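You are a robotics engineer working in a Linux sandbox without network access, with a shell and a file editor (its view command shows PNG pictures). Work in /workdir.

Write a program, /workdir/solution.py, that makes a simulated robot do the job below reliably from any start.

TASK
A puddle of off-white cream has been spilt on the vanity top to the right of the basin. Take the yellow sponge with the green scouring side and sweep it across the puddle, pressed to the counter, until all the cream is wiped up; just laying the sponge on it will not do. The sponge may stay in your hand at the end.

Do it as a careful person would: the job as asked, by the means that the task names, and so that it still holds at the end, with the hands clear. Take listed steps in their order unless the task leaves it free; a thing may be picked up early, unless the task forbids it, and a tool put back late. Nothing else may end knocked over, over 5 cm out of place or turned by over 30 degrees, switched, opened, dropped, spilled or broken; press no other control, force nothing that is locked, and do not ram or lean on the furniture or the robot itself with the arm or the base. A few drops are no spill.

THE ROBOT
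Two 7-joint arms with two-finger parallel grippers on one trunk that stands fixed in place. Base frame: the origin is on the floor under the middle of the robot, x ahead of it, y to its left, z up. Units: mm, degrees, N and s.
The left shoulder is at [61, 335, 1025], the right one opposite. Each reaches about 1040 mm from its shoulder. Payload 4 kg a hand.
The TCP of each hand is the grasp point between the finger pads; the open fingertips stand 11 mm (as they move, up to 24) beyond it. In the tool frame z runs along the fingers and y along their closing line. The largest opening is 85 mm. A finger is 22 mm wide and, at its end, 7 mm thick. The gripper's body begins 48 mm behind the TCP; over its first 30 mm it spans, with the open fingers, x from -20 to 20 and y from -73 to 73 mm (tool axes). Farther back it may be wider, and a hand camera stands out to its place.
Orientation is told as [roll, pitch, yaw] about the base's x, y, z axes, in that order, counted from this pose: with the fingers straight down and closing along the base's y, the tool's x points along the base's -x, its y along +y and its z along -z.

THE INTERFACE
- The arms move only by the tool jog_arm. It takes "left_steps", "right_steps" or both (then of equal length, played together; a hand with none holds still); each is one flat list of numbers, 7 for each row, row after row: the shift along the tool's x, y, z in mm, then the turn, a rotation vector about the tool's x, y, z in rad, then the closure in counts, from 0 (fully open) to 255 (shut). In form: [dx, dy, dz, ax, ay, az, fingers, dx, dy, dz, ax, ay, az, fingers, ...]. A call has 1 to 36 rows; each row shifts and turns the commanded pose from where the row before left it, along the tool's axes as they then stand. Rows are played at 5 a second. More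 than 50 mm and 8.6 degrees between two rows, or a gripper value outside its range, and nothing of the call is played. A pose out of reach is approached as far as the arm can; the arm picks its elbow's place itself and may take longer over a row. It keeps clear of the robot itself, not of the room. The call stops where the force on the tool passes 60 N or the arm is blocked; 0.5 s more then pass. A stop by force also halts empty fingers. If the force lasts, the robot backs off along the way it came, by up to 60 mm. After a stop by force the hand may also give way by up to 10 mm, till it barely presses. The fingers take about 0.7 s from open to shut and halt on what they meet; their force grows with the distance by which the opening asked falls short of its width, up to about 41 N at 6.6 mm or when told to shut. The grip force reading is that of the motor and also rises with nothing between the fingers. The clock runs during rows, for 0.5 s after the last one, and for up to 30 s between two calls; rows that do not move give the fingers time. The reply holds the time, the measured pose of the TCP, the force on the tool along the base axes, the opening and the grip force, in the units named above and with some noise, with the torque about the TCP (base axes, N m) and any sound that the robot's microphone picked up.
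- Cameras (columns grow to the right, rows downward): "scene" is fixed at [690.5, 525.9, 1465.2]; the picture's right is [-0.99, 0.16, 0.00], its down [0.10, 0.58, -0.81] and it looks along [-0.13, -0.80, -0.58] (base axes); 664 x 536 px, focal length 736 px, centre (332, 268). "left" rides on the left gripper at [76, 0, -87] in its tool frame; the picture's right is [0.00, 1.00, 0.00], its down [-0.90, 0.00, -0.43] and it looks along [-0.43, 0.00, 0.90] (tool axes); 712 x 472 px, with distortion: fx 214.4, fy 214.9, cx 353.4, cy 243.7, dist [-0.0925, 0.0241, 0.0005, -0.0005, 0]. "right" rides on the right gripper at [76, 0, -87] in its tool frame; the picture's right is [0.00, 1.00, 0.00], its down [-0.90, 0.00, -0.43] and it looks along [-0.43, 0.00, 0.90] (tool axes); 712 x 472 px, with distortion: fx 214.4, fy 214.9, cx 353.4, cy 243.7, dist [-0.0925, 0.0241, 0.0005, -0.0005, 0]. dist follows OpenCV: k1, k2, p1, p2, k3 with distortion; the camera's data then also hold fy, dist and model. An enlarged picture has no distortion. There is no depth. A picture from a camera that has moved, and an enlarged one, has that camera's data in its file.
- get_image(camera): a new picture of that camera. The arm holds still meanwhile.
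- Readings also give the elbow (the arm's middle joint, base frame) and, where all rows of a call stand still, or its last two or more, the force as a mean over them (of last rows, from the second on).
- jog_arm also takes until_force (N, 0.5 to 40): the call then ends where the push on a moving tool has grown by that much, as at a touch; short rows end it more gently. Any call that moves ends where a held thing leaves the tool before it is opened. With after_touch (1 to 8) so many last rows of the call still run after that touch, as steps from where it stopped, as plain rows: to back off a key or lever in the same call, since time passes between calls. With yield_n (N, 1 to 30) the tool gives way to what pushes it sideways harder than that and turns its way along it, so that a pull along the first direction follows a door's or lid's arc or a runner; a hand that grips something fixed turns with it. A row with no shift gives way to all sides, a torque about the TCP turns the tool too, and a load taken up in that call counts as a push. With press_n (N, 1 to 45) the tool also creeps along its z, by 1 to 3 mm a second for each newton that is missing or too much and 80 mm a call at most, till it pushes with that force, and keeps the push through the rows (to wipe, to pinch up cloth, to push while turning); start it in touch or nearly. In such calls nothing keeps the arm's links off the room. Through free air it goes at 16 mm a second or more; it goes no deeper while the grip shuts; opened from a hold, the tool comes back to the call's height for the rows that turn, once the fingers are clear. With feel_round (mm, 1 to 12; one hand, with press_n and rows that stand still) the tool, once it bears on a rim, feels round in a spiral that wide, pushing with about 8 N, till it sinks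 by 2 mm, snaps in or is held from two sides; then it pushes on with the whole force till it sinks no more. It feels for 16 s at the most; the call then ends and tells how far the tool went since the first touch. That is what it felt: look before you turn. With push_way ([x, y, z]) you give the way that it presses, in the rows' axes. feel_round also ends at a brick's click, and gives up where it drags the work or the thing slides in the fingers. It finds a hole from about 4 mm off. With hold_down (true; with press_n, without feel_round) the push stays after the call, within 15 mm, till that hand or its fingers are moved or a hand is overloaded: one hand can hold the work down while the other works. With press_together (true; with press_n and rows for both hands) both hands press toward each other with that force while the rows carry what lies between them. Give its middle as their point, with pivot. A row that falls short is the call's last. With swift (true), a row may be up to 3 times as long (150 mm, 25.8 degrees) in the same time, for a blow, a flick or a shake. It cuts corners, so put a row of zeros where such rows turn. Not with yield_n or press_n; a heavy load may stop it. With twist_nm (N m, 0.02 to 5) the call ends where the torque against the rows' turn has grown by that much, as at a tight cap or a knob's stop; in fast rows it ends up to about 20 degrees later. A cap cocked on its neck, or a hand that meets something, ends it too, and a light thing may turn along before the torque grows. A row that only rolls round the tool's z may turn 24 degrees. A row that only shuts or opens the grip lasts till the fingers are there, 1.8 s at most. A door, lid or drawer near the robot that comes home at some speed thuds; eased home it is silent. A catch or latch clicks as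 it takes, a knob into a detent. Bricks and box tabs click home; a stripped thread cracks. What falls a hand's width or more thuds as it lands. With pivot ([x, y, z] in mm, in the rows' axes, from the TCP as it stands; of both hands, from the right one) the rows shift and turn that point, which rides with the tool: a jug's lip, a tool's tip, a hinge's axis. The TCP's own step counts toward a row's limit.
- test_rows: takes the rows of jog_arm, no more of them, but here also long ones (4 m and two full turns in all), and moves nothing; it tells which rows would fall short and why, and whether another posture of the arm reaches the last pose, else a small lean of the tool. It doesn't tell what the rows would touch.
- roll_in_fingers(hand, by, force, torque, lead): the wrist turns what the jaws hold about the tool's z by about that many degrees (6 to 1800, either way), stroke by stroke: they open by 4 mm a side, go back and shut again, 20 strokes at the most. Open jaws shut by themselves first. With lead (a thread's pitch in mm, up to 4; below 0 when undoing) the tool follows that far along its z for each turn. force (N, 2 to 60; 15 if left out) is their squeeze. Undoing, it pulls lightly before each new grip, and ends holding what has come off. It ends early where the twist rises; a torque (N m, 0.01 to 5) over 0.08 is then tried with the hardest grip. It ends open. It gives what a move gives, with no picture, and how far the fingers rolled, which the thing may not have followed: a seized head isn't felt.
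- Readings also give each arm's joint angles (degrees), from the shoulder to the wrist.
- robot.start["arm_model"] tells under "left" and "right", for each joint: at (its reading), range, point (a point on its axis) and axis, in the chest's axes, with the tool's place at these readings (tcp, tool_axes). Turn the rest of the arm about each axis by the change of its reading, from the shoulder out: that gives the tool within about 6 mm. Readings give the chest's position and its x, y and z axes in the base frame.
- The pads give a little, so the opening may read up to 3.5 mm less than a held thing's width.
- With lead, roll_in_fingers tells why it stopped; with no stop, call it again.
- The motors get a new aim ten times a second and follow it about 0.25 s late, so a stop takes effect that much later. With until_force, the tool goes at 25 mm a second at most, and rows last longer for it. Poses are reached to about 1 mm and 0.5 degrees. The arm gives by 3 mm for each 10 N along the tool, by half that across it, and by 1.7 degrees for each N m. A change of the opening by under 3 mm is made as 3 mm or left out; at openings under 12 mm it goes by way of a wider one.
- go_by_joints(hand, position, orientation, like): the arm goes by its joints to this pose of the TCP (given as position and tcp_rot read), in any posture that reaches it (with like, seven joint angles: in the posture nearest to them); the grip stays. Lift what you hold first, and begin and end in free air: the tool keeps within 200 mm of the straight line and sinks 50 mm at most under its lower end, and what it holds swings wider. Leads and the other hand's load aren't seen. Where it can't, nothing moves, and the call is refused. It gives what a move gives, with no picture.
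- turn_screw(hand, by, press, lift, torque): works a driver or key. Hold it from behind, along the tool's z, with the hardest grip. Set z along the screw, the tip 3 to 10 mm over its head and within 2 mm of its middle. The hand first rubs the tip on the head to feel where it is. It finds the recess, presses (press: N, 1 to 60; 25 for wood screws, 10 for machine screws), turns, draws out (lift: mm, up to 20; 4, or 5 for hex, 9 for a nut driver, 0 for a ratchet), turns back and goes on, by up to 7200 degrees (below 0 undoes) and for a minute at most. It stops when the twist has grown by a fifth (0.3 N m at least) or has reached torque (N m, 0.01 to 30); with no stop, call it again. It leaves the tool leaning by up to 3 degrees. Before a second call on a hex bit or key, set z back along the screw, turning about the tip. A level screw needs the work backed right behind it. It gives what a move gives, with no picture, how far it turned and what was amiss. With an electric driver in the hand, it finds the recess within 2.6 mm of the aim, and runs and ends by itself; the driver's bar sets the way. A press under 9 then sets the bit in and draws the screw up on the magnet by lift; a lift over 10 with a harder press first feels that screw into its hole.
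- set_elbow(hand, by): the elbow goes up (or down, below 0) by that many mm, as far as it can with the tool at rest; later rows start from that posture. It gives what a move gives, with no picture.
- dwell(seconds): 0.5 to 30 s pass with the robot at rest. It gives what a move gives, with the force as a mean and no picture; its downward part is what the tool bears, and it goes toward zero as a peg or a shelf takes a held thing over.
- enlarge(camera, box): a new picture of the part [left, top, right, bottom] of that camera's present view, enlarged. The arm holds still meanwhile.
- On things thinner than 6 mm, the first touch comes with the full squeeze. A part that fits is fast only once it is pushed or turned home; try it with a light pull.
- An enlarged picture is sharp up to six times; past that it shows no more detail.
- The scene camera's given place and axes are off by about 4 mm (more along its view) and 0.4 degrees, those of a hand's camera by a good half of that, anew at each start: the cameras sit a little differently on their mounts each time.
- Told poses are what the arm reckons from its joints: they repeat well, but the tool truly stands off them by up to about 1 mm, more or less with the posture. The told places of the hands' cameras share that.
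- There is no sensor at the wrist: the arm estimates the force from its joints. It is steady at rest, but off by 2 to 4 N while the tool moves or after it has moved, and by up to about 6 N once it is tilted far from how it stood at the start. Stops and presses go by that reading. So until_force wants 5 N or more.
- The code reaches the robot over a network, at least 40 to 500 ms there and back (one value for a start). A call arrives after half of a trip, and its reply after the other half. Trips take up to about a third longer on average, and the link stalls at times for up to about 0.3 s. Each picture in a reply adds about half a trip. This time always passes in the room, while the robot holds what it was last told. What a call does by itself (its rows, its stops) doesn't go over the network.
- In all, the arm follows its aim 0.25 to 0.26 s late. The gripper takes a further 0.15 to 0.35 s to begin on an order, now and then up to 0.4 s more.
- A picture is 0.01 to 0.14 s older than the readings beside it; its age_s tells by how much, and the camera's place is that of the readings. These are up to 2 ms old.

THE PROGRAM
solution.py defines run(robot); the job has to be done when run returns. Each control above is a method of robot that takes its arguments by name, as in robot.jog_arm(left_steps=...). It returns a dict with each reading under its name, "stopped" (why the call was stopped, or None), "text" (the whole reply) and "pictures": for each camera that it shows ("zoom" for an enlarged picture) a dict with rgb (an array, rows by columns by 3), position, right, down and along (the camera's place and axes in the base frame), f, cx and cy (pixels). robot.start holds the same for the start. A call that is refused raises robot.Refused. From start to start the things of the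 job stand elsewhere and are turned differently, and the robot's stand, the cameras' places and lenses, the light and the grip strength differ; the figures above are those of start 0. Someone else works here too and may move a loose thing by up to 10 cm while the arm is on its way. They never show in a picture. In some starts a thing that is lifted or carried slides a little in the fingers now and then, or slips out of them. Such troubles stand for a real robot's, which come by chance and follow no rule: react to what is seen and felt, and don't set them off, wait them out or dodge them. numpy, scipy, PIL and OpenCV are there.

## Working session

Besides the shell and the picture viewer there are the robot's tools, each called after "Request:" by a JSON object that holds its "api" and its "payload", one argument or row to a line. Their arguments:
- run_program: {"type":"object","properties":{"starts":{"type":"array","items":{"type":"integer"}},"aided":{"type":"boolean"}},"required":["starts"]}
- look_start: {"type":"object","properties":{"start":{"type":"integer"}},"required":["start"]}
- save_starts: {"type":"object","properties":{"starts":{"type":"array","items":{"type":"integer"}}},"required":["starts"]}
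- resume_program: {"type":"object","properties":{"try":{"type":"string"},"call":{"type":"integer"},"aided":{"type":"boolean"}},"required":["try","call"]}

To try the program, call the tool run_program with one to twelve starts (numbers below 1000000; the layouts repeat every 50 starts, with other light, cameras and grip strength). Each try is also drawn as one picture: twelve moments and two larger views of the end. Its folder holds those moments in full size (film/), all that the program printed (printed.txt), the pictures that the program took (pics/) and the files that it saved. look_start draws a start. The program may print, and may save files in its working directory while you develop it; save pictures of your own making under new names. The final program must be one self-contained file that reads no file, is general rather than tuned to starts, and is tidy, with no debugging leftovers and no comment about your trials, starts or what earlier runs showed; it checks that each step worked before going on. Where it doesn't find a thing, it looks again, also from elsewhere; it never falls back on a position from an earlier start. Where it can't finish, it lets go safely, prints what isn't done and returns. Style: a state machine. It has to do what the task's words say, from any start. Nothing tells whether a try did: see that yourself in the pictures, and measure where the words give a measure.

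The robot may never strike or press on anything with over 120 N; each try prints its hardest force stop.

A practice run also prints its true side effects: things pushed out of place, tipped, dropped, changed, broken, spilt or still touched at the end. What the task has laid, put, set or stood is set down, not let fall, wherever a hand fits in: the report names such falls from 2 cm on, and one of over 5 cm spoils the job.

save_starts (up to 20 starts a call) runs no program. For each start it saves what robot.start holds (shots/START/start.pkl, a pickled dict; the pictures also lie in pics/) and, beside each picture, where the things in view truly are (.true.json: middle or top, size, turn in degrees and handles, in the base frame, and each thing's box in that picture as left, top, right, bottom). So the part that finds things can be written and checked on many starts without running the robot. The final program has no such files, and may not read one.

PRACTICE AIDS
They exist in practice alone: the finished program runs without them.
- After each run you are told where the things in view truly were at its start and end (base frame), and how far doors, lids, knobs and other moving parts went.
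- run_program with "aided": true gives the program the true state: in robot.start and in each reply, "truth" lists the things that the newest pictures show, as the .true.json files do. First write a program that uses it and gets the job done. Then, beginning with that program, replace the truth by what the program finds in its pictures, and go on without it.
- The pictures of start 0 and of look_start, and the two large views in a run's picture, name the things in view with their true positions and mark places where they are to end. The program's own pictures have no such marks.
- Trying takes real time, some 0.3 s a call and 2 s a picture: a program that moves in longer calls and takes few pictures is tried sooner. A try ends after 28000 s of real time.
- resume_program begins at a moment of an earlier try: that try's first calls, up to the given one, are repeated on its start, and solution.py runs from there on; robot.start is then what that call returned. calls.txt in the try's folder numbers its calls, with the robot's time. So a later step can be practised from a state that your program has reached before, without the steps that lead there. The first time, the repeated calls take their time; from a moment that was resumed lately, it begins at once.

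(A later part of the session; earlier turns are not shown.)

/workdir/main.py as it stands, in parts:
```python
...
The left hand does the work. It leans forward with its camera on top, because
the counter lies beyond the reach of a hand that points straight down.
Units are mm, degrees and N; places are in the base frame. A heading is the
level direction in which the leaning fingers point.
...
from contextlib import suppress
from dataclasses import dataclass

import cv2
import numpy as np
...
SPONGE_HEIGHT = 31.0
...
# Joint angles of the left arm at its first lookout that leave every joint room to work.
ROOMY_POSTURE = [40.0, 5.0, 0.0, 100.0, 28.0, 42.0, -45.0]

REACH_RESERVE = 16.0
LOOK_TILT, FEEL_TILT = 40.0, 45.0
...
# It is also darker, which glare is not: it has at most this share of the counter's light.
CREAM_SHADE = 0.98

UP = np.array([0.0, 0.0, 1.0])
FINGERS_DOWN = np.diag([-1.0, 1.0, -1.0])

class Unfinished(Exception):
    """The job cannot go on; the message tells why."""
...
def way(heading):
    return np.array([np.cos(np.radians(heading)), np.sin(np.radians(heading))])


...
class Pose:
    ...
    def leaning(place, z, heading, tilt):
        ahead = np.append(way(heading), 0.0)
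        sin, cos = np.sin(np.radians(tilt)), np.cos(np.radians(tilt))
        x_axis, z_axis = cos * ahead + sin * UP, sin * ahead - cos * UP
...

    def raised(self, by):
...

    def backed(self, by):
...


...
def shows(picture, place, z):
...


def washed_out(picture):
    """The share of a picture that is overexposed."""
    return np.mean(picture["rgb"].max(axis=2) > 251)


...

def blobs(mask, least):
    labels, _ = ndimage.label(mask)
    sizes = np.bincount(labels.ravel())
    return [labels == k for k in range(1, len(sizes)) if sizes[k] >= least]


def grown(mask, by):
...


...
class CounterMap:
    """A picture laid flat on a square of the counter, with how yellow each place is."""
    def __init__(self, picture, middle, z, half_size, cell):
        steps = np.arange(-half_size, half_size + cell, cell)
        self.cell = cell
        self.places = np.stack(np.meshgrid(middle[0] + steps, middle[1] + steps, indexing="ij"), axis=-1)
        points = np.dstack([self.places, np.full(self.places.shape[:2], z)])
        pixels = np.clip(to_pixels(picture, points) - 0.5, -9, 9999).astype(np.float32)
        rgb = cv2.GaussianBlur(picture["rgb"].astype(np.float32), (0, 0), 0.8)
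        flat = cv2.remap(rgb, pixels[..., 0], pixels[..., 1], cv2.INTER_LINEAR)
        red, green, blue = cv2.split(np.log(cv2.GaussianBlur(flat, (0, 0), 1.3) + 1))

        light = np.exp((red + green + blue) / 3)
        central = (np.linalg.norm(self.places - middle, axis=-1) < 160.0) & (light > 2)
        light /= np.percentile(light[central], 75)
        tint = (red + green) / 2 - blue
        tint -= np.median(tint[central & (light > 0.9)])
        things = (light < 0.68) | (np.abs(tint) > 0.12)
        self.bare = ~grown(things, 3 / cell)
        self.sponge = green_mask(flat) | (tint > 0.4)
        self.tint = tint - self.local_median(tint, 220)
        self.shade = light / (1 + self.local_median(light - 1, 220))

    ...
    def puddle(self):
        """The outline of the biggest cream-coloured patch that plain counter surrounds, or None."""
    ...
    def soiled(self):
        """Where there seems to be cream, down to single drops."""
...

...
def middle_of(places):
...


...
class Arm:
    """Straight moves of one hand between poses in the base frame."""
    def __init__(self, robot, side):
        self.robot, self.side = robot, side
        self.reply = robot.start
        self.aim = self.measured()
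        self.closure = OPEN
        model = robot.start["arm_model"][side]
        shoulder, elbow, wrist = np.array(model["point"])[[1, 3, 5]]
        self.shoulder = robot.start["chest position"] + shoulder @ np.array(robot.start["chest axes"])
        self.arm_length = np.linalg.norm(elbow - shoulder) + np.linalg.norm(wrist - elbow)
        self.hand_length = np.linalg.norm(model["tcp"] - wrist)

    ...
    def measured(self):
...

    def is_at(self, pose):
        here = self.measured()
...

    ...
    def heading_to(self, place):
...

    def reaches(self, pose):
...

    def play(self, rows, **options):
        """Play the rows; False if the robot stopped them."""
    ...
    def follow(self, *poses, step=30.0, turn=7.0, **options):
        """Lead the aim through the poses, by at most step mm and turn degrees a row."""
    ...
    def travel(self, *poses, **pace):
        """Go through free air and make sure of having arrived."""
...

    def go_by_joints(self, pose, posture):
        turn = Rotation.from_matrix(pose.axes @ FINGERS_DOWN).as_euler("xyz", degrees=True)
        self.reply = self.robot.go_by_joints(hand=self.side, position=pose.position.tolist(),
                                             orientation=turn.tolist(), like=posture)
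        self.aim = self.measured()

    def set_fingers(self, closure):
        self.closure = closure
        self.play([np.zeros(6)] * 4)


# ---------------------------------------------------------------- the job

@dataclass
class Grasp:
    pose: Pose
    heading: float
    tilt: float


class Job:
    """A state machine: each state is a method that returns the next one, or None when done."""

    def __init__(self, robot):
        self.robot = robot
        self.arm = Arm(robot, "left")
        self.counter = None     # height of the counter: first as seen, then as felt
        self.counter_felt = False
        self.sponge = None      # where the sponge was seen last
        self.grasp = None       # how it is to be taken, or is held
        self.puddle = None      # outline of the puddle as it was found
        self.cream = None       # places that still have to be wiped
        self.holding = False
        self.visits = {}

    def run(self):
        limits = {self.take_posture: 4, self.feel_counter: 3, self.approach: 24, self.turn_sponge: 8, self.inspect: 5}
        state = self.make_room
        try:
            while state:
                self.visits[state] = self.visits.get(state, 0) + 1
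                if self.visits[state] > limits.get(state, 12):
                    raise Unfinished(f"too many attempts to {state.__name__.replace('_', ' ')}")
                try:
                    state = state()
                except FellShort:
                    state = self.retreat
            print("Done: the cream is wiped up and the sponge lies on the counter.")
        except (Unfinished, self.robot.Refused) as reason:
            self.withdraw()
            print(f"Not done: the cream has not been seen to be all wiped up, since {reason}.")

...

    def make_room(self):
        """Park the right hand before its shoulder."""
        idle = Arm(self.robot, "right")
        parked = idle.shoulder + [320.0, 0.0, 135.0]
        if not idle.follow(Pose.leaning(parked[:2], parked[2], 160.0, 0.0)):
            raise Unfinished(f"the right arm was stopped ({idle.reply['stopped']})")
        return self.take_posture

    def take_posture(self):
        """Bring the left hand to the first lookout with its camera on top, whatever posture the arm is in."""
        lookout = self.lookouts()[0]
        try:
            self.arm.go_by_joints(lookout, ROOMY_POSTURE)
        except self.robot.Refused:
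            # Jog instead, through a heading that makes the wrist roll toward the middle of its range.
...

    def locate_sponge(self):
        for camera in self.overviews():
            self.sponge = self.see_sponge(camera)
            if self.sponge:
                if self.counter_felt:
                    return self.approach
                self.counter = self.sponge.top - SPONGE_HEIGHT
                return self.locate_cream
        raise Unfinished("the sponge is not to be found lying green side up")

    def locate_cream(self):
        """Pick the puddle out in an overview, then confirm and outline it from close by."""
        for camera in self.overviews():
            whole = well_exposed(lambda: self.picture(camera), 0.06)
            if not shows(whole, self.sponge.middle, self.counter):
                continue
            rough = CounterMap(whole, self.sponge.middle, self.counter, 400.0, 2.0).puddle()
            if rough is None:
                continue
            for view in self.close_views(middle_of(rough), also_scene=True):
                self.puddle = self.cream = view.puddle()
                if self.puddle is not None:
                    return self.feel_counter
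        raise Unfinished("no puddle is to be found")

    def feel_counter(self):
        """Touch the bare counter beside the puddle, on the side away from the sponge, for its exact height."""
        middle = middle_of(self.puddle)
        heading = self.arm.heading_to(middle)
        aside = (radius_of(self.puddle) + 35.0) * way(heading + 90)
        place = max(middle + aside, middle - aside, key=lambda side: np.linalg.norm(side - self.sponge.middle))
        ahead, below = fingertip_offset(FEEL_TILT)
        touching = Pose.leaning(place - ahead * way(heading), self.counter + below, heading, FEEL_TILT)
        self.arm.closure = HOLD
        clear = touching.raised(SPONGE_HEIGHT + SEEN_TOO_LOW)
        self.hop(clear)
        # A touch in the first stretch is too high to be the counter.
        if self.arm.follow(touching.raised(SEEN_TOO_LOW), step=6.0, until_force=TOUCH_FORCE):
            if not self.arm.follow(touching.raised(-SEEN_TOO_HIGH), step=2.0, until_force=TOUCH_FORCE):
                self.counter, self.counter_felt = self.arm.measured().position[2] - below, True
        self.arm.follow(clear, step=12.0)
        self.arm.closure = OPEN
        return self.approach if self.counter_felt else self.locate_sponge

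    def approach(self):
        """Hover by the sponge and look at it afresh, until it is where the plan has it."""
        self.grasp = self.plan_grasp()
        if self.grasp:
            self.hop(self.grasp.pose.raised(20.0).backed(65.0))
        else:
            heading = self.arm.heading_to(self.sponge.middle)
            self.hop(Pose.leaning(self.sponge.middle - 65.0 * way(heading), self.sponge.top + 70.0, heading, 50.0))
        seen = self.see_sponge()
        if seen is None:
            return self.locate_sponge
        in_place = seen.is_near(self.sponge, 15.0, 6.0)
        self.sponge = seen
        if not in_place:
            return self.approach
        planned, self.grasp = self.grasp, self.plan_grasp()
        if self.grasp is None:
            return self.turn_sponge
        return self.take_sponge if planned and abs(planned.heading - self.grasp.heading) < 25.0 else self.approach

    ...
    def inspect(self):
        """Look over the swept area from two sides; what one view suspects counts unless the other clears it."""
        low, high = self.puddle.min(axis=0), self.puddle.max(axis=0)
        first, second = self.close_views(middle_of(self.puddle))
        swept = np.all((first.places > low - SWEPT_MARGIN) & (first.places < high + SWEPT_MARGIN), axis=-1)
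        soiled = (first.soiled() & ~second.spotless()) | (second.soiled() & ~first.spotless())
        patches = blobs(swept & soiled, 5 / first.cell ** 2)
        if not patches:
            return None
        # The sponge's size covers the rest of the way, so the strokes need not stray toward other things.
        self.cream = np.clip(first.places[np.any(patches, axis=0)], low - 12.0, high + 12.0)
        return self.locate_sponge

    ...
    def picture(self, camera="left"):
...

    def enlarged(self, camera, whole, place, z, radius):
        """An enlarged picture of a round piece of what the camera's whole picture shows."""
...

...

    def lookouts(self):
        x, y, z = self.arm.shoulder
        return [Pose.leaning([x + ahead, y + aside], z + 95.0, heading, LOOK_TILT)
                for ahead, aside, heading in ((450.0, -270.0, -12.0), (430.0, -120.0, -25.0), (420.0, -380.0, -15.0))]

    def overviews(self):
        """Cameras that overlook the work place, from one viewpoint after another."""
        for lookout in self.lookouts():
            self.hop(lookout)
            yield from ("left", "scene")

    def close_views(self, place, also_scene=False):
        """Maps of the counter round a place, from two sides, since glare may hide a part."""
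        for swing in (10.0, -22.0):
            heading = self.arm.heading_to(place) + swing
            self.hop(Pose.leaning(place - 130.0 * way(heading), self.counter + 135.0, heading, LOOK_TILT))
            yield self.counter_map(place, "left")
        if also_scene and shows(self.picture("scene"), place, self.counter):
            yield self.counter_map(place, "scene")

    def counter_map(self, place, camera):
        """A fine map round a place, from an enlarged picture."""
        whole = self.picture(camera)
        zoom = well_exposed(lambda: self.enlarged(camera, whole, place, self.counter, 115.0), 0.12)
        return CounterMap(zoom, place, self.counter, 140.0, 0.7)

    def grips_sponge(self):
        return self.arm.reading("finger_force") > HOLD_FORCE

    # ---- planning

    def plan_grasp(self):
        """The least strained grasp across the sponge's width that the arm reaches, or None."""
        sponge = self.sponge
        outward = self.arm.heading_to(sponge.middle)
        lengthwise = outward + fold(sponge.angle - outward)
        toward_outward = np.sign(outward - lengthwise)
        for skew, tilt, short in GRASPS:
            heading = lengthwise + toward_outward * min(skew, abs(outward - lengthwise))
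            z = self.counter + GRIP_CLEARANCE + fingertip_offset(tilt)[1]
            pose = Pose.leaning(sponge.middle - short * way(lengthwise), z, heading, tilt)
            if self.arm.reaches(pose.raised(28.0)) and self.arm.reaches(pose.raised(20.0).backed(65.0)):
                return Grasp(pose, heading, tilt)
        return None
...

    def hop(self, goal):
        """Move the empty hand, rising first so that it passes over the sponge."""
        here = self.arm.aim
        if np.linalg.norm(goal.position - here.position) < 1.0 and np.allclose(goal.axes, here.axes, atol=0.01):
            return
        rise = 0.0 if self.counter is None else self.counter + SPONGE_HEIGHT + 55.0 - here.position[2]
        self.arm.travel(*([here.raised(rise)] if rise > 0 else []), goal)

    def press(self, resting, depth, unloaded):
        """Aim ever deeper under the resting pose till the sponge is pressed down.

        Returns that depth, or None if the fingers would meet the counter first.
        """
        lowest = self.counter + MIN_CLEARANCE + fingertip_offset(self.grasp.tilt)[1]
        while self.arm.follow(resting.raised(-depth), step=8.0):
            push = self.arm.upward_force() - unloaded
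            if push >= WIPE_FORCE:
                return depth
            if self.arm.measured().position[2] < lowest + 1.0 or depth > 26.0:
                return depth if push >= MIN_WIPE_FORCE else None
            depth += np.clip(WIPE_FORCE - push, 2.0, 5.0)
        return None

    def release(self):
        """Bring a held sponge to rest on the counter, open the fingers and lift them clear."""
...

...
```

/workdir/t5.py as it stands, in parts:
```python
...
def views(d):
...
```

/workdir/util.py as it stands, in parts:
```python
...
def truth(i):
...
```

```bash
cd /workdir && cp main.py main_v5.py && python3 - <<'E'
s=open('main.py').read()
def rep(a,b):
    global s
    assert s.count(a)==1,a
    s=s.replace(a,b)
def between(a,b,new):
    global s
    assert s.count(a)==1,a
    i=s.index(a);j=s.index(b,i);s=s[:i]+new+s[j:]

rep('''the counter lies beyond the reach of a hand that points straight down.
''','''the counter lies beyond the reach of a hand that points straight down. The
right hand only lends its camera where the left one does not show enough.
''')
rep("from dataclasses import dataclass\n","from dataclasses import dataclass\nfrom itertools import islice\n")
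rep('''ROOMY_POSTURE = [40.0, 5.0, 0.0, 100.0, 28.0, 42.0, -45.0]
''','''ROOMY_POSTURE = np.array([40.0, 5.0, 0.0, 100.0, 28.0, 42.0, -45.0])
''')
rep('''CREAM_SHADE = 0.98
''','''CREAM_SHADE = 0.98
# A view is of no use if more than this share of the counter in it is overexposed.
MAX_WASHED_OUT = 0.2
''')
between("def washed_out(picture):","def blobs(","")
rep('''        things = (light < 0.68) | (np.abs(tint) > 0.12)
        self.bare = ~grown(things, 3 / cell)
''','''        things = (light < 0.68) | (np.abs(tint) > 0.12)
        overexposed = flat.max(axis=2) > 251
        self.washed_out = overexposed[central & (light > 0.68)].mean()
        self.bare = ~grown(things | overexposed, 3 / cell)
''')

# ---- arm
rep('''        self.robot, self.side = robot, side
''','''        self.robot, self.side = robot, side
        self.mirror = 1.0 if side == "left" else -1.0
''')
between("    def go_by_joints(self, pose, posture):","# ---------------------------------------------------------------- the job",
'''    def set_fingers(self, closure):
        self.closure = closure
        self.play([np.zeros(6)] * 4)

    def lookouts(self):
        x, y, z = self.shoulder
        return [Pose.leaning([x + ahead, y + self.mirror * aside], z + 95.0, self.mirror * heading, LOOK_TILT)
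                for ahead, aside, heading in ((450.0, -270.0, -12.0), (430.0, -120.0, -25.0), (420.0, -380.0, -15.0))]

    def come_out(self):
        """Go to the first lookout and into a roomy posture, whatever posture the arm is in."""
        lookout = self.lookouts()[0]
        turn = Rotation.from_matrix(lookout.axes @ FINGERS_DOWN).as_euler("xyz", degrees=True)
        posture = ROOMY_POSTURE * np.resize([self.mirror, 1.0], 7)
        try:
            self.reply = self.robot.go_by_joints(hand=self.side, position=lookout.position.tolist(),
                                                 orientation=turn.tolist(), like=posture.tolist())
            self.aim = self.measured()
        except self.robot.Refused:
            # Jog instead, through a heading that makes the wrist roll toward the middle of its range.
            self.follow(Pose.leaning(lookout.position[:2], lookout.position[2], -100.0 * self.mirror, 10.0))
        self.travel(lookout)

    def park(self):
        """Make way for the other hand: go before the own shoulder, or as near to there as the joints allow."""
        x, y, z = self.shoulder
        with suppress(FellShort):
            self.travel(Pose.leaning([x + 320.0, y], z + 135.0, -90.0 * self.mirror, 0.0))


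''')

# ---- job
rep('''        self.arm = Arm(robot, "left")
''','''        self.arm, self.spare = Arm(robot, "left"), Arm(robot, "right")
        self.in_front = self.spare   # the one arm that is not parked
''')
rep("limits = {self.take_posture: 4, self.feel_counter","limits = {self.retreat: 3, self.feel_counter")
between("    def make_room(self):","    def locate_sponge(self):",
'''    def make_room(self):
        self.bring_out(self.arm)
        return self.locate_sponge

    def retreat(self):
        """Draw back from the counter and start afresh, with every joint far from its ends."""
        self.release()
        arm = self.in_front
        with suppress(FellShort):
            arm.follow(Pose(arm.lookouts()[0].position, arm.aim.axes))
        arm.come_out()
        return self.locate_sponge

''')
between("        for camera in self.overviews():\n            whole = well_exposed","        raise Unfinished(\"no puddle",
'''        for camera in self.overviews():
            overview = self.counter_map(camera, self.sponge.middle, close=False)
            rough = overview and overview.puddle()
            if rough is None:
                continue
            for view in self.close_views(middle_of(rough)):
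                self.puddle = self.cream = view.puddle()
                if self.puddle is not None:
                    return self.feel_counter
''')
rep("self.hop(clear)","self.hop(self.arm, clear)")
rep('''        if self.grasp:
            self.hop(self.grasp.pose.raised(20.0).backed(65.0))
        else:
            heading = self.arm.heading_to(self.sponge.middle)
            self.hop(Pose.leaning(self.sponge.middle - 65.0 * way(heading), self.sponge.top + 70.0, heading, 50.0))
''','''        if self.grasp:
            hover = self.grasp.pose.raised(20.0).backed(65.0)
        else:
            heading = self.arm.heading_to(self.sponge.middle)
            hover = Pose.leaning(self.sponge.middle - 65.0 * way(heading), self.sponge.top + 70.0, heading, 50.0)
        self.hop(self.arm, hover)
''')
rep('''        first, second = self.close_views(middle_of(self.puddle))
''','''        views = list(islice(self.close_views(middle_of(self.puddle)), 2))
        if not views:
            raise Unfinished("every camera is dazzled")
        first, second = views[0], views[-1]
''')
between("    def lookouts(self):\n        x, y, z = self.arm.shoulder","    def grips_sponge",
'''    def overviews(self):
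        """Cameras that overlook the work place, from one viewpoint after another."""
        for arm in (self.arm, self.spare):
            for lookout in arm.lookouts():
                self.hop(arm, lookout)
                yield from (arm.side, "scene")

    def close_ups(self, place):
        """Cameras that show a place in detail, from one side after another, since glare may hide a part."""
        for arm in (self.arm, self.spare):
            for swing in (10.0, -22.0):
                heading = arm.heading_to(place) + arm.mirror * swing
                pose = Pose.leaning(place - 130.0 * way(heading), self.counter + 135.0, heading, LOOK_TILT)
                if arm.reaches(pose):
                    self.hop(arm, pose)
                    yield arm.side
        self.hop(self.in_front, self.in_front.lookouts()[0])
        yield "scene"

    def close_views(self, place):
        return filter(None, (self.counter_map(camera, place, close=True) for camera in self.close_ups(place)))

    def counter_map(self, camera, place, close):
        """A fine or a wide map round a place, or None. The exposure varies, so washed-out pictures are retaken."""
        whole = self.picture(camera)
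        if not shows(whole, place, self.counter):
            return None
        for _ in range(6):
            if close:
                zoom = self.enlarged(camera, whole, place, self.counter, 115.0)
                view = CounterMap(zoom, place, self.counter, 140.0, 0.7)
            else:
                view = CounterMap(self.picture(camera), place, self.counter, 400.0, 2.0)
            if view.washed_out < MAX_WASHED_OUT:
                return view
        return None

''')
between("    def hop(self, goal):","    def press(",
'''    def bring_out(self, arm):
        """Only one hand is at the counter at a time."""
        if arm is not self.in_front:
            self.in_front.park()
            self.in_front = arm
            arm.come_out()

    def hop(self, arm, goal):
        """Move an empty hand, rising first so that it passes over the sponge."""
        self.bring_out(arm)
        if not arm.is_at(goal):
            rise = 0.0 if self.counter is None else self.counter + SPONGE_HEIGHT + 55.0 - arm.aim.position[2]
            arm.travel(*([arm.aim.raised(rise)] if rise > 0 else []), goal)

''')
open('main.py','w').write(s)
E
python3 -c "import main"; awk 'length>120' main.py
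cat > t13.py <<'E'
# all pictures of the counter in past runs: washed-out share against what the detector says
import sys; from util import *; import main as M
from multiprocessing import Pool
OFF={}
def true_puddle(i):
    t=truth(i%50)
    for n,(dx,dy) in {'makeup mirror head':(-7,398),'paper towel roll':(-104,240),'mirror light knob':(22,355),'tissue box':(65,570),'night light':(152,622)}.items():
        for k in [k for k in map(int,os.listdir('shots')) if k%50==i%50]:
            t=truth(k)
            if n in t: return np.array(t[n]['centre'][:2])+[dx,dy]
def one(d):
    i=int(d.split('start')[1]);c=true_puddle(i);out=[]
    if c is None: return out
    sp=np.array(truth(i%50)['sponge']['centre'][:2]);wiped=False
    for f in sorted(glob.glob(d+'/pics/*.png'))[3:]:
        p=pic(f);z=p['position'][2]
        if f.endswith('left.png') and z<1080: wiped=True
        if f.endswith('left.png') and z>1200 and p['position'][0]<560 and not wiped:
            m=M.CounterMap(p,sp,881.,400.,2.);k='wide'
        elif f.endswith('zoom.png') and 1105<z<1160 and p['along'][2]<-.95:
            a=np.array(p['along'][:2]);h=np.array(p['position'][:2])+130*a/np.hypot(*a)
            near=np.linalg.norm(h-c)<60
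            m=M.CounterMap(p,c if near else h,880.5,140.,.7);k='after' if wiped and near else 'close' if near else 'elsewhere'
        else: continue
        r=m.puddle()
        res='none' if r is None else 'ok' if np.linalg.norm(M.middle_of(r)-c)<22 else 'FALSE'
        if res=='ok' and np.ptp(r,axis=0).min()<62: res='part'
        if k=='after':
            sw=np.all(np.abs(m.places-c)<[85,135],-1);res=sum(b.sum() for b in M.blobs(m.soiled()&sw,10))*.49
        out.append((k,round(float(m.washed_out),2),res,f[5:]))
    return out
if __name__=='__main__':
    ds=[d for d in sorted(glob.glob('runs/0*_start*')) if int(d[5:8])>=9 and d[5:8] not in('012','015','017','026') and d!='runs/027_start35']
    R=[o for l in Pool(8).map(one,ds) for o in l];pickle.dump(R,open('t13.pkl','wb'))
    for k in ('wide','close','elsewhere','after'):
        print(k)
        for lo,hi in ((0,.05),(.05,.1),(.1,.15),(.15,.2),(.2,.3),(.3,.5),(.5,.8),(.8,1.1)):
            r=[o for o in R if o[0]==k and lo<=o[1]<hi]
            if not r: continue
            if k=='after': print(' ',lo,hi,len(r),[round(o[2]) for o in r if o[2]])
            else: print(' ',lo,hi,{x:sum(o[2]==x for o in r) for x in sorted({o[2] for o in r})},[o[3] for o in r if o[2]!='ok' and hi<.25 and k!='elsewhere'])
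E
python3 t13.py
```

```text
wide
  0 0.05 {'none': 2, 'ok': 79} ['027_start37/pics/005_left.png', '028_start37/pics/005_left.png']
  0.05 0.1 {'none': 1, 'ok': 6} ['016_start37/pics/004_left.png']
  0.1 0.15 {'none': 1, 'ok': 2} ['011_start100079/pics/004_left.png']
  0.15 0.2 {'none': 2, 'ok': 1} ['027_start523/pics/005_left.png', '028_start408/pics/005_left.png']
  0.2 0.3 {'none': 2} []
  0.3 0.5 {'none': 3, 'ok': 1} []
  0.5 0.8 {'none': 9} []
  0.8 1.1 {'none': 20} []
close
  0 0.05 {'ok': 33} []
  0.05 0.1 {'ok': 21} []
elsewhere
  0 0.05 {'none': 1} []
  0.05 0.1 {'none': 1} []
  0.5 0.8 {'none': 5} []
  0.8 1.1 {'none': 19} []
after
  0 0.05 69 []
  0.05 0.1 35 []
  0.1 0.15 2 []
  0.15 0.2 2 []
  0.2 0.3 4 []
  0.3 0.5 1 []
  0.5 0.8 2 []
  0.8 1.1 8 [128, 14]
```

```bash
cd /workdir && wc -l main.py && sed -n 1,420p main.py
```

```text
747 main.py
"""Wipe a puddle of cream off the vanity top with the sponge.

The left hand does the work. It leans forward with its camera on top, because
the counter lies beyond the reach of a hand that points straight down. The
right hand only lends its camera where the left one does not show enough.
Units are mm, degrees and N; places are in the base frame. A heading is the
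level direction in which the leaning fingers point.
"""
from contextlib import suppress
from dataclasses import dataclass
from itertools import islice

import cv2
import numpy as np
from scipy import ndimage
from scipy.optimize import least_squares
from scipy.spatial.transform import Rotation

# The sponge, and its green pad as the cameras see it.
SPONGE_HEIGHT = 31.0
PAD_LENGTH, PAD_WIDTH, PAD_THICKNESS, PAD_CORNER = 94.0, 63.5, 5.0, 7.3

# The gripper: closures in counts, and how far a half-shut finger ends beyond the TCP.
OPEN, HOLD, PRONGS = 0, 152, 146
FINGER_END, FINGER_HALF_WIDTH = 22.5, 11.0
HOLD_FORCE = 2.0
GRIP_CLEARANCE = 12.0      # fingertips over the counter as they take the sponge
MIN_CLEARANCE = 3.0        # ... and at the least while they press it down

# Joint angles of the left arm at its first lookout that leave every joint room to work.
ROOMY_POSTURE = np.array([40.0, 5.0, 0.0, 100.0, 28.0, 42.0, -45.0])

REACH_RESERVE = 16.0
LOOK_TILT, FEEL_TILT = 40.0, 45.0
SEEN_TOO_LOW, SEEN_TOO_HIGH = 16.0, 40.0   # how far off the counter's height may be before it is felt
CARRY_LIFT, TWIST_DEPTH = 22.0, 11.0
TOUCH_FORCE, WIPE_FORCE, MIN_WIPE_FORCE = 8.0, 9.0, 5.0
LANE_SPACING, LANE_INSET, RUN_UP = 36.0, 18.0, 16.0
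SWEPT_MARGIN = np.array([45.0, 90.0])   # how far the strokes reach beyond the puddle, in x and y

# Ways to get at the sponge, from the best to the farthest-reaching: the hand's skew against
# the sponge's length (grasps only), its tilt, and how far short of the sponge's middle it acts.
GRASPS = ((0, 45, 0), (6, 45, 0), (6, 50, 0), (12, 50, 5), (12, 55, 12), (5, 55, 22), (8, 60, 30))
TWISTS = ((55, 0), (60, 6), (62, 16))

# Cream is yellower than the counter, as log(sqrt(red * green) / blue), by at least this.
CREAM_TINT, SPOT_TINT = 0.023, 0.019
# It is also darker, which glare is not: it has at most this share of the counter's light.
CREAM_SHADE = 0.98
# A view is of no use if more than this share of the counter in it is overexposed.
MAX_WASHED_OUT = 0.2

UP = np.array([0.0, 0.0, 1.0])
FINGERS_DOWN = np.diag([-1.0, 1.0, -1.0])


class Unfinished(Exception):
    """The job cannot go on; the message tells why."""


class FellShort(Unfinished):
    """The arm does not get to a pose from the posture that it is in."""


# ---------------------------------------------------------------- geometry

def way(heading):
    return np.array([np.cos(np.radians(heading)), np.sin(np.radians(heading))])


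def fold(angle):
    """The same line's angle, within -90 to 90 degrees."""
    return (angle + 90.0) % 180.0 - 90.0


@dataclass
class Pose:
    position: np.ndarray
    axes: np.ndarray

    @staticmethod
    def leaning(place, z, heading, tilt):
        ahead = np.append(way(heading), 0.0)
        sin, cos = np.sin(np.radians(tilt)), np.cos(np.radians(tilt))
        x_axis, z_axis = cos * ahead + sin * UP, sin * ahead - cos * UP
        return Pose(np.append(place, z), np.column_stack([x_axis, np.cross(z_axis, x_axis), z_axis]))

    def raised(self, by):
        return Pose(self.position + by * UP, self.axes)

    def backed(self, by):
        return Pose(self.position - by * self.axes[:, 2], self.axes)


def fingertip_offset(tilt):
    """How far the lowest edge of a leaning finger lies ahead of the TCP, and under it."""
    sin, cos = np.sin(np.radians(tilt)), np.cos(np.radians(tilt))
    return FINGER_END * sin - FINGER_HALF_WIDTH * cos, FINGER_END * cos + FINGER_HALF_WIDTH * sin


# ---------------------------------------------------------------- cameras

def lens(picture):
    matrix = np.array([[picture["f"], 0.0, picture["cx"]],
                       [0.0, picture.get("fy", picture["f"]), picture["cy"]],
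                       [0.0, 0.0, 1.0]])
    axes = np.array([picture["right"], picture["down"], picture["along"]], float)
    dist = picture.get("dist")
    return matrix, np.zeros(5) if dist is None else np.array(dist, float), axes


def to_pixels(picture, points):
    matrix, (k1, k2, p1, p2, k3), axes = lens(picture)
    seen = (points - np.asarray(picture["position"], float)) @ axes.T
    depth = np.maximum(seen[..., 2], 1.0)
    x, y = seen[..., 0] / depth, seen[..., 1] / depth
    r2 = x * x + y * y
    gain = 1 + r2 * (k1 + r2 * (k2 + r2 * k3))
    u = x * gain + 2 * p1 * x * y + p2 * (r2 + 2 * x * x)
    v = y * gain + 2 * p2 * x * y + p1 * (r2 + 2 * y * y)
    return np.stack([u, v], axis=-1) * matrix.diagonal()[:2] + matrix[:2, 2]


def to_rays(picture, pixels):
    matrix, dist, axes = lens(picture)
    flat = cv2.undistortPointsIter(np.asarray(pixels, float).reshape(-1, 1, 2), matrix, dist,
                                   None, None, (cv2.TERM_CRITERIA_COUNT, 30, 0)).reshape(-1, 2)
    return np.column_stack([flat, np.ones(len(flat))]) @ axes


def on_level(picture, rays, z):
    eye = np.asarray(picture["position"], float)
    return eye[:2] + rays[:, :2] * ((z - eye[2]) / rays[:, 2:])


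def shows(picture, place, z):
    pixel = to_pixels(picture, np.append(place, z))
    return np.all((pixel > 0) & (pixel < picture["rgb"].shape[1::-1]))


def blobs(mask, least):
    labels, _ = ndimage.label(mask)
    sizes = np.bincount(labels.ravel())
    return [labels == k for k in range(1, len(sizes)) if sizes[k] >= least]


def grown(mask, by):
    return ndimage.distance_transform_edt(~mask) <= by if mask.any() else mask


# ---------------------------------------------------------------- finding the sponge

@dataclass
class Sponge:
    middle: np.ndarray
    top: float
    angle: float

    def is_near(self, other, shift, turn):
        return (np.linalg.norm(self.middle - other.middle) < shift
                and abs(fold(self.angle - other.angle)) < turn)


def green_mask(rgb):
    red, green, blue = cv2.split(cv2.GaussianBlur(rgb.astype(np.float32), (0, 0), 0.7))
    mask = (green - red > 0.19 * green + 2) & (green - blue > 0.11 * green + 2)
    return ndimage.binary_fill_holes(ndimage.binary_opening(mask))


def outline(mask):
    row, column = np.nonzero(mask[:, 1:] != mask[:, :-1])
    upright = np.column_stack([column + 1.0, row + 0.5])
    row, column = np.nonzero(mask[1:] != mask[:-1])
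    return np.vstack([upright, np.column_stack([column + 0.5, row + 1.0])])


def pad_gaps(picture, rays, sponge):
    """By how much each ray misses the rim of the green pad; below 0 it hits the pad."""
    axes = np.array([way(sponge.angle), way(sponge.angle + 90)])
    core = np.array([PAD_LENGTH, PAD_WIDTH]) / 2 - PAD_CORNER
    gaps = []
    for z in (sponge.top - 1, sponge.top - PAD_THICKNESS):
        beyond = np.abs((on_level(picture, rays, z) - sponge.middle) @ axes.T) - core
        gaps.append(np.linalg.norm(np.maximum(beyond, 0), axis=1) + np.minimum(beyond.max(axis=1), 0))
    return np.min(gaps, axis=0) - PAD_CORNER


def fit_sponge(picture, mask):
    """Fit the pad to a green patch; its apparent size gives the height. None if it is no pad."""
    rays = to_rays(picture, outline(mask))
    if rays[:, 2].max() > -0.2:
        return None
    eye_z = picture["position"][2]
    _, sides, _ = cv2.minAreaRect(on_level(picture, rays, eye_z - 1000).astype(np.float32))
    top = eye_z - 1000 * (PAD_LENGTH + PAD_WIDTH) / sum(sides)
    middle, sides, angle = cv2.minAreaRect(on_level(picture, rays, top).astype(np.float32))
    guess = [*middle, top, angle + (90 if sides[1] > sides[0] else 0)]
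    fit = least_squares(lambda v: pad_gaps(picture, rays, Sponge(v[:2], v[2], v[3])), guess, loss="cauchy")
    return Sponge(fit.x[:2], fit.x[2], fit.x[3]) if np.mean(np.abs(fit.fun) < 2.0) > 0.7 else None


def find_sponge(picture, counter=None):
    for mask in sorted(blobs(green_mask(picture["rgb"]), 200), key=np.sum, reverse=True):
        sponge = fit_sponge(picture, mask)
        if sponge and (counter is None or abs(sponge.top - SPONGE_HEIGHT - counter) < 40):
            return sponge
    return None


def lies_between_fingers(picture, sponge, heading):
    """Whether the part of the pad that the gripper does not hide is where it is expected."""
    lengthwise = heading + fold(sponge.angle - heading)
    places = [sponge.middle + ahead * way(lengthwise) + aside * way(lengthwise + 90)
              for ahead in (-12, 4, 20, 34) for aside in (-20, 0, 20)]
    points = [[*place, sponge.top] for place in places if shows(picture, place, sponge.top)]
    if not points:
        return False
    column, row = to_pixels(picture, np.array(points)).astype(int).T
    return green_mask(picture["rgb"])[row, column].mean() > 0.8


# ---------------------------------------------------------------- finding the cream

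class CounterMap:
    """A picture laid flat on a square of the counter, with how yellow each place is."""

    def __init__(self, picture, middle, z, half_size, cell):
        steps = np.arange(-half_size, half_size + cell, cell)
        self.cell = cell
        self.places = np.stack(np.meshgrid(middle[0] + steps, middle[1] + steps, indexing="ij"), axis=-1)
        points = np.dstack([self.places, np.full(self.places.shape[:2], z)])
        pixels = np.clip(to_pixels(picture, points) - 0.5, -9, 9999).astype(np.float32)
        rgb = cv2.GaussianBlur(picture["rgb"].astype(np.float32), (0, 0), 0.8)
        flat = cv2.remap(rgb, pixels[..., 0], pixels[..., 1], cv2.INTER_LINEAR)
        red, green, blue = cv2.split(np.log(cv2.GaussianBlur(flat, (0, 0), 1.3) + 1))

        light = np.exp((red + green + blue) / 3)
        central = (np.linalg.norm(self.places - middle, axis=-1) < 160.0) & (light > 2)
        light /= np.percentile(light[central], 75)
        tint = (red + green) / 2 - blue
        tint -= np.median(tint[central & (light > 0.9)])
        things = (light < 0.68) | (np.abs(tint) > 0.12)
        overexposed = flat.max(axis=2) > 251
        self.washed_out = overexposed[central & (light > 0.68)].mean()
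        self.bare = ~grown(things | overexposed, 3 / cell)
        self.sponge = green_mask(flat) | (tint > 0.4)
        self.tint = tint - self.local_median(tint, 220)
        self.shade = light / (1 + self.local_median(light - 1, 220))

    def local_median(self, values, window):
        """The median round each place, of values that are about zero on the bare counter."""
        stride = max(1, round(window / 15 / self.cell))
        coarse = np.where(self.bare, values, 0.0)[::stride, ::stride].astype(np.float32)
        return cv2.resize(ndimage.median_filter(coarse, 15), values.shape[::-1])

    def dim_counter(self, clear_of_sponge):
        """Where the counter is a little darker than around, away from the colour that the sponge casts on it."""
        return self.bare & (self.shade < CREAM_SHADE) & ~grown(self.sponge, clear_of_sponge / self.cell)

    def puddle(self):
        """The outline of the biggest cream-coloured patch that plain counter surrounds, or None."""
        cream = self.dim_counter(20.0) & (self.tint > CREAM_TINT)
        cream = ndimage.binary_opening(cream, iterations=round(4 / self.cell))
        plain = self.bare & (self.tint < 0.6 * CREAM_TINT) & (self.shade > 0.8)
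        for patch in sorted(blobs(cream, 500 / self.cell ** 2), key=np.sum, reverse=True):
            ring = grown(patch, 16 / self.cell) & ~grown(patch, 6 / self.cell)
            typical = 1.2 * CREAM_TINT < np.median(self.tint[patch]) < 4 * CREAM_TINT
            if typical and np.median(self.shade[patch]) > 0.8 and plain[ring].mean() > 0.5:
                return cv2.convexHull(self.places[patch].astype(np.float32))[:, 0].astype(float)
        return None

    def soiled(self):
        """Where there seems to be cream, down to single drops."""
        drops = np.minimum(self.tint, self.tint - self.local_median(self.tint, 40)) > SPOT_TINT
        return self.dim_counter(35.0) & (drops | (self.tint > CREAM_TINT))

    def spotless(self):
        """Where the counter is in plain view and clean."""
        plain = self.bare & (self.tint < 0.5 * CREAM_TINT) & (np.abs(self.shade - 1) < 0.04)
        return ~grown(~plain, 3 / self.cell)


def middle_of(places):
    return (places.min(axis=0) + places.max(axis=0)) / 2


def radius_of(places):
    return np.linalg.norm(places - middle_of(places), axis=1).max()


# ---------------------------------------------------------------- the arm

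class Arm:
    """Straight moves of one hand between poses in the base frame."""

    def __init__(self, robot, side):
        self.robot, self.side = robot, side
        self.mirror = 1.0 if side == "left" else -1.0
        self.reply = robot.start
        self.aim = self.measured()
        self.closure = OPEN
        model = robot.start["arm_model"][side]
        shoulder, elbow, wrist = np.array(model["point"])[[1, 3, 5]]
        self.shoulder = robot.start["chest position"] + shoulder @ np.array(robot.start["chest axes"])
        self.arm_length = np.linalg.norm(elbow - shoulder) + np.linalg.norm(wrist - elbow)
        self.hand_length = np.linalg.norm(model["tcp"] - wrist)

    def reading(self, name):
        return self.reply[f"{self.side}_{name}"]

    def measured(self):
        turn = Rotation.from_euler("xyz", self.reading("tcp_rot"), degrees=True)
        return Pose(np.array(self.reading("position")), turn.as_matrix() @ FINGERS_DOWN)

    def is_at(self, pose):
        here = self.measured()
        swing = Rotation.from_matrix(here.axes.T @ pose.axes).magnitude()
        return np.linalg.norm(here.position - pose.position) < 4.0 and np.degrees(swing) < 2.0

    def upward_force(self):
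        return self.reading("ft_force")[2]

    def heading_to(self, place):
        x, y = place - self.shoulder[:2]
        return np.degrees(np.arctan2(y, x))

    def reaches(self, pose):
        wrist = pose.backed(self.hand_length).position
        return np.linalg.norm(wrist - self.shoulder) < self.arm_length - REACH_RESERVE

    def play(self, rows, **options):
        """Play the rows; False if the robot stopped them."""
        for first in range(0, len(rows), 36):
            steps = [float(value) for row in rows[first:first + 36] for value in (*row, self.closure)]
            self.reply = self.robot.jog_arm(**{f"{self.side}_steps": steps}, **options)
            if self.reply["stopped"]:
                self.aim = self.measured()
                return False
            if "out of reach" in self.reply["text"] and not self.is_at(self.aim):
                self.aim = self.measured()
                raise FellShort(f"the {self.side} arm came to the end of its reach")
        return True

    def follow(self, *poses, step=30.0, turn=7.0, **options):
        """Lead the aim through the poses, by at most step mm and turn degrees a row."""
        rows = []
        for pose in poses:
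            shift = pose.position - self.aim.position
            swing = Rotation.from_matrix(self.aim.axes.T @ pose.axes).as_rotvec()
            count = int(max(np.linalg.norm(shift) / step, np.degrees(np.linalg.norm(swing)) / turn)) + 1
            for k in range(count):
                axes = self.aim.axes @ Rotation.from_rotvec(swing * k / count).as_matrix()
                rows.append([*(shift @ axes / count), *(swing / count)])
            self.aim = pose
        return self.play(rows, **options)

    def travel(self, *poses, **pace):
        """Go through free air and make sure of having arrived."""
        goal = poses[-1]
        for _ in range(3):
            if not self.follow(*poses, **pace):
                raise Unfinished(f"the {self.side} arm was stopped ({self.reply['stopped']})")
            if self.is_at(goal):
                return
            self.reply = self.robot.dwell(seconds=0.5)
            self.aim, poses = self.measured(), (goal,)
        raise FellShort(f"the {self.side} arm does not get to where it has to be")

    def set_fingers(self, closure):
        self.closure = closure
        self.play([np.zeros(6)] * 4)

    def lookouts(self):
        x, y, z = self.shoulder
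        return [Pose.leaning([x + ahead, y + self.mirror * aside], z + 95.0, self.mirror * heading, LOOK_TILT)
                for ahead, aside, heading in ((450.0, -270.0, -12.0), (430.0, -120.0, -25.0), (420.0, -380.0, -15.0))]

    def come_out(self):
        """Go to the first lookout and into a roomy posture, whatever posture the arm is in."""
        lookout = self.lookouts()[0]
        turn = Rotation.from_matrix(lookout.axes @ FINGERS_DOWN).as_euler("xyz", degrees=True)
        posture = ROOMY_POSTURE * np.resize([self.mirror, 1.0], 7)
        try:
            self.reply = self.robot.go_by_joints(hand=self.side, position=lookout.position.tolist(),
                                                 orientation=turn.tolist(), like=posture.tolist())
            self.aim = self.measured()
        except self.robot.Refused:
            # Jog instead, through a heading that makes the wrist roll toward the middle of its range.
            self.follow(Pose.leaning(lookout.position[:2], lookout.position[2], -100.0 * self.mirror, 10.0))
        self.travel(lookout)

    def park(self):
        """Make way for the other hand: go before the own shoulder, or as near to there as the joints allow."""
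        x, y, z = self.shoulder
        with suppress(FellShort):
            self.travel(Pose.leaning([x + 320.0, y], z + 135.0, -90.0 * self.mirror, 0.0))


# ---------------------------------------------------------------- the job

@dataclass
class Grasp:
    pose: Pose
    heading: float
    tilt: float


class Job:
    """A state machine: each state is a method that returns the next one, or None when done."""

    def __init__(self, robot):
        self.robot = robot
        self.arm, self.spare = Arm(robot, "left"), Arm(robot, "right")
        self.in_front = self.spare   # the one arm that is not parked
        self.counter = None     # height of the counter: first as seen, then as felt
        self.counter_felt = False
        self.sponge = None      # where the sponge was seen last
        self.grasp = None       # how it is to be taken, or is held
        self.puddle = None      # outline of the puddle as it was found
        self.cream = None       # places that still have to be wiped
```

```bash
cd /workdir && cat dev_tail.py && echo ------- && cat dev_post.py && echo ------ && cat summ.py && echo ----- && cat chk.py && ls runs | tail -20
```

```text
# ---- dev logging
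np.set_printoptions(precision=1, suppress=True)
def _log(*a):
    with open('dev.txt', 'a') as f: print(*a, file=f)
def _wrap():
    play = Arm.play
    def p(self, rows, **o):
        try: ok = play(self, rows, **o)
        except FellShort:
            _log('   FELLSHORT', self.reading('joint angles'), [l for l in self.reply['text'].split('\n') if 'reach' in l]); raise
        r = self.reading
        _log(f"   {self.side[0]} t{self.reply['t']} n{len(rows)} aim{self.aim.position} at{r('position')} {r('tcp_rot')} F{r('ft_force')} op{r('opening')} ff{r('finger_force')} j{np.round(r('joint angles'))} e{np.round(r('elbow'))}", self.reply['stopped'] or '', [l for l in self.reply['text'].split('\n') if ':' not in l or 'sound' in l or 'short' in l] or '')
        return ok
    Arm.play = p
    gj = Arm.go_by_joints
    def g(self, *a):
        gj(self, *a); r = self.reading
        _log(f"   J t{self.reply['t']} at{r('position')} {r('tcp_rot')} F{r('ft_force')} op{r('opening')} j{np.round(r('joint angles'))}", self.reply['stopped'] or '', [l for l in self.reply['text'].split('\n') if not l.startswith(('left_','right_','t:','chest'))])
    Arm.go_by_joints = g
    for n in ('make_room','take_posture','retreat','locate_sponge','locate_cream','feel_counter','approach','turn_sponge','take_sponge','wipe','inspect'):
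        def w(f, n=n):
            def g(self):
                _log('STATE', n); nxt = f(self)
                s = self.sponge
                _log('  ->', s and f"{s.middle} {s.top:.1f} {fold(s.angle):.1f}", 'counter', self.counter and round(self.counter,1), 'grasp', self.grasp and (round(self.grasp.heading), self.grasp.tilt), 'cream', None if self.cream is None else f"{self.cream.min(0)} {self.cream.max(0)}")
                return nxt
            g.__name__ = n; return g
        setattr(Job, n, w(getattr(Job, n)))
_wrap()
-------

# dev: posture faults
_r0 = Job.run
def _r1(self):
    j = self.robot.start['left_joint angles']; rj = self.robot.start['right_joint angles']
    gj = self.arm.go_by_joints
    if rj[6] < 0:   # wound wrist
        gj(Pose(np.array([319., 565., 1169.]), FINGERS_DOWN), [-19, 5, 27, 79, -2, 96, -135.]); print('wound', self.arm.reading('joint angles'))
    elif 125.5 < j[0] < 126.5 or 10 < j[0] < 11.5:   # refuse the first joint move
        n = []
        def g(*a):
            n.append(1)
            if len(n) == 1: print('refused'); raise self.robot.Refused('dev')
            gj(*a)
        self.arm.go_by_joints = g
    elif -5 < j[0] < -3:   # fall short in the second stroke
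        pr = self.press; n = []
        def p(*a):
            n.append(1); d = pr(*a)
            if len(n) == 2: print('short in wipe'); self.arm.aim = self.arm.measured(); raise FellShort('dev')
            return d
        self.press = p
    _r0(self)
Job.run = _r1
------
import sys,glob,re,os
for d in sorted(glob.glob(f'runs/{sys.argv[1]}_start*'),key=lambda d:(d.split('_')[0],int(d.split('start')[1]))):
    t=open(d+'/dev.txt').read().split('\n')
    ab={'make_room':'','take_posture':'P','retreat':'R','locate_sponge':'S','locate_cream':'C','feel_counter':'F','approach':'a','turn_sponge':'T','take_sponge':'G','wipe':'W','inspect':'I'}
    st=[l[6:] for l in t if l.startswith('STATE')]
    g=[t[i-1][5:t[i-1].index('cream')] for i,l in enumerate(t) if l=='STATE take_sponge']
    zs=[];ff=[];ez=[];cur=None;j3=[]
    for l in t:
        if l.startswith('STATE'):cur=l[6:]
        m=re.search(r'at\[[^,]+,[^,]+, ([\d.]+)\].*ff([\d.-]+) j\[(.*?)\] e\[(.*?)\]',l)
        if m and l.startswith('   l'):
            ez.append(float(m.group(4).split()[2]));j3.append(float(m.group(3).split()[2]))
            if cur=='wipe':
                zs.append(float(m.group(1)))
                if float(m.group(2))>1: ff.append(float(m.group(2)))
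    odd=[l[-110:] for l in t if re.search(r"\['|stopped",l) and 'row' in l and 'grown' not in l and 'the force' not in l] + [l[l.index("['"):][:100] for l in t if "['" in l]
    print(d[5:],''.join(ab.get(s,'<'+s+'>') for s in st),'minz',min(zs,default=0),'ff',min(ff,default=0),'elbow',min(ez),'j3',min(j3),max(j3),g,odd[:3] or '')
-----
import sys; from util import *
pat=sys.argv[1]; rows=[]
for d in sorted(glob.glob(f'runs/{pat}_start*'),key=lambda d:(d.split('_')[0],int(d.split('start')[1]))):
    zs=[pic(f) for f in sorted(glob.glob(d+'/pics/*_zoom.png'))]
    # close views of the puddle: camera about 250 mm over the counter
    zs=[z for z in zs if 1105<z['position'][2]<1160 and z['along'][2]<-0.95]
    if len(zs)<3: print(d,'few views');continue
    z=zs[0];c=np.array(z['position'][:2])+130*np.array(z['along'][:2])/np.hypot(*z['along'][:2])
    ims=[enh(top(p,880,c[0]-125,c[0]+125,c[1]-125,c[1]+125,.8)[:312,:312],4) for p in (zs[0],zs[-2],zs[-1])]
    im=np.hstack(ims).copy();cv2.putText(im,d[5:],(5,20),0,.6,(255,0,0),2);rows.append(im)
grid(rows,2)
026_start312
026_start362
026_start37
026_start381
026_start412
026_start424
027_start0
027_start35
027_start36
027_start362
027_start37
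027_start412
027_start414
027_start523
028_start302
028_start328
028_start37
028_start408
028_start438
028_start87
```

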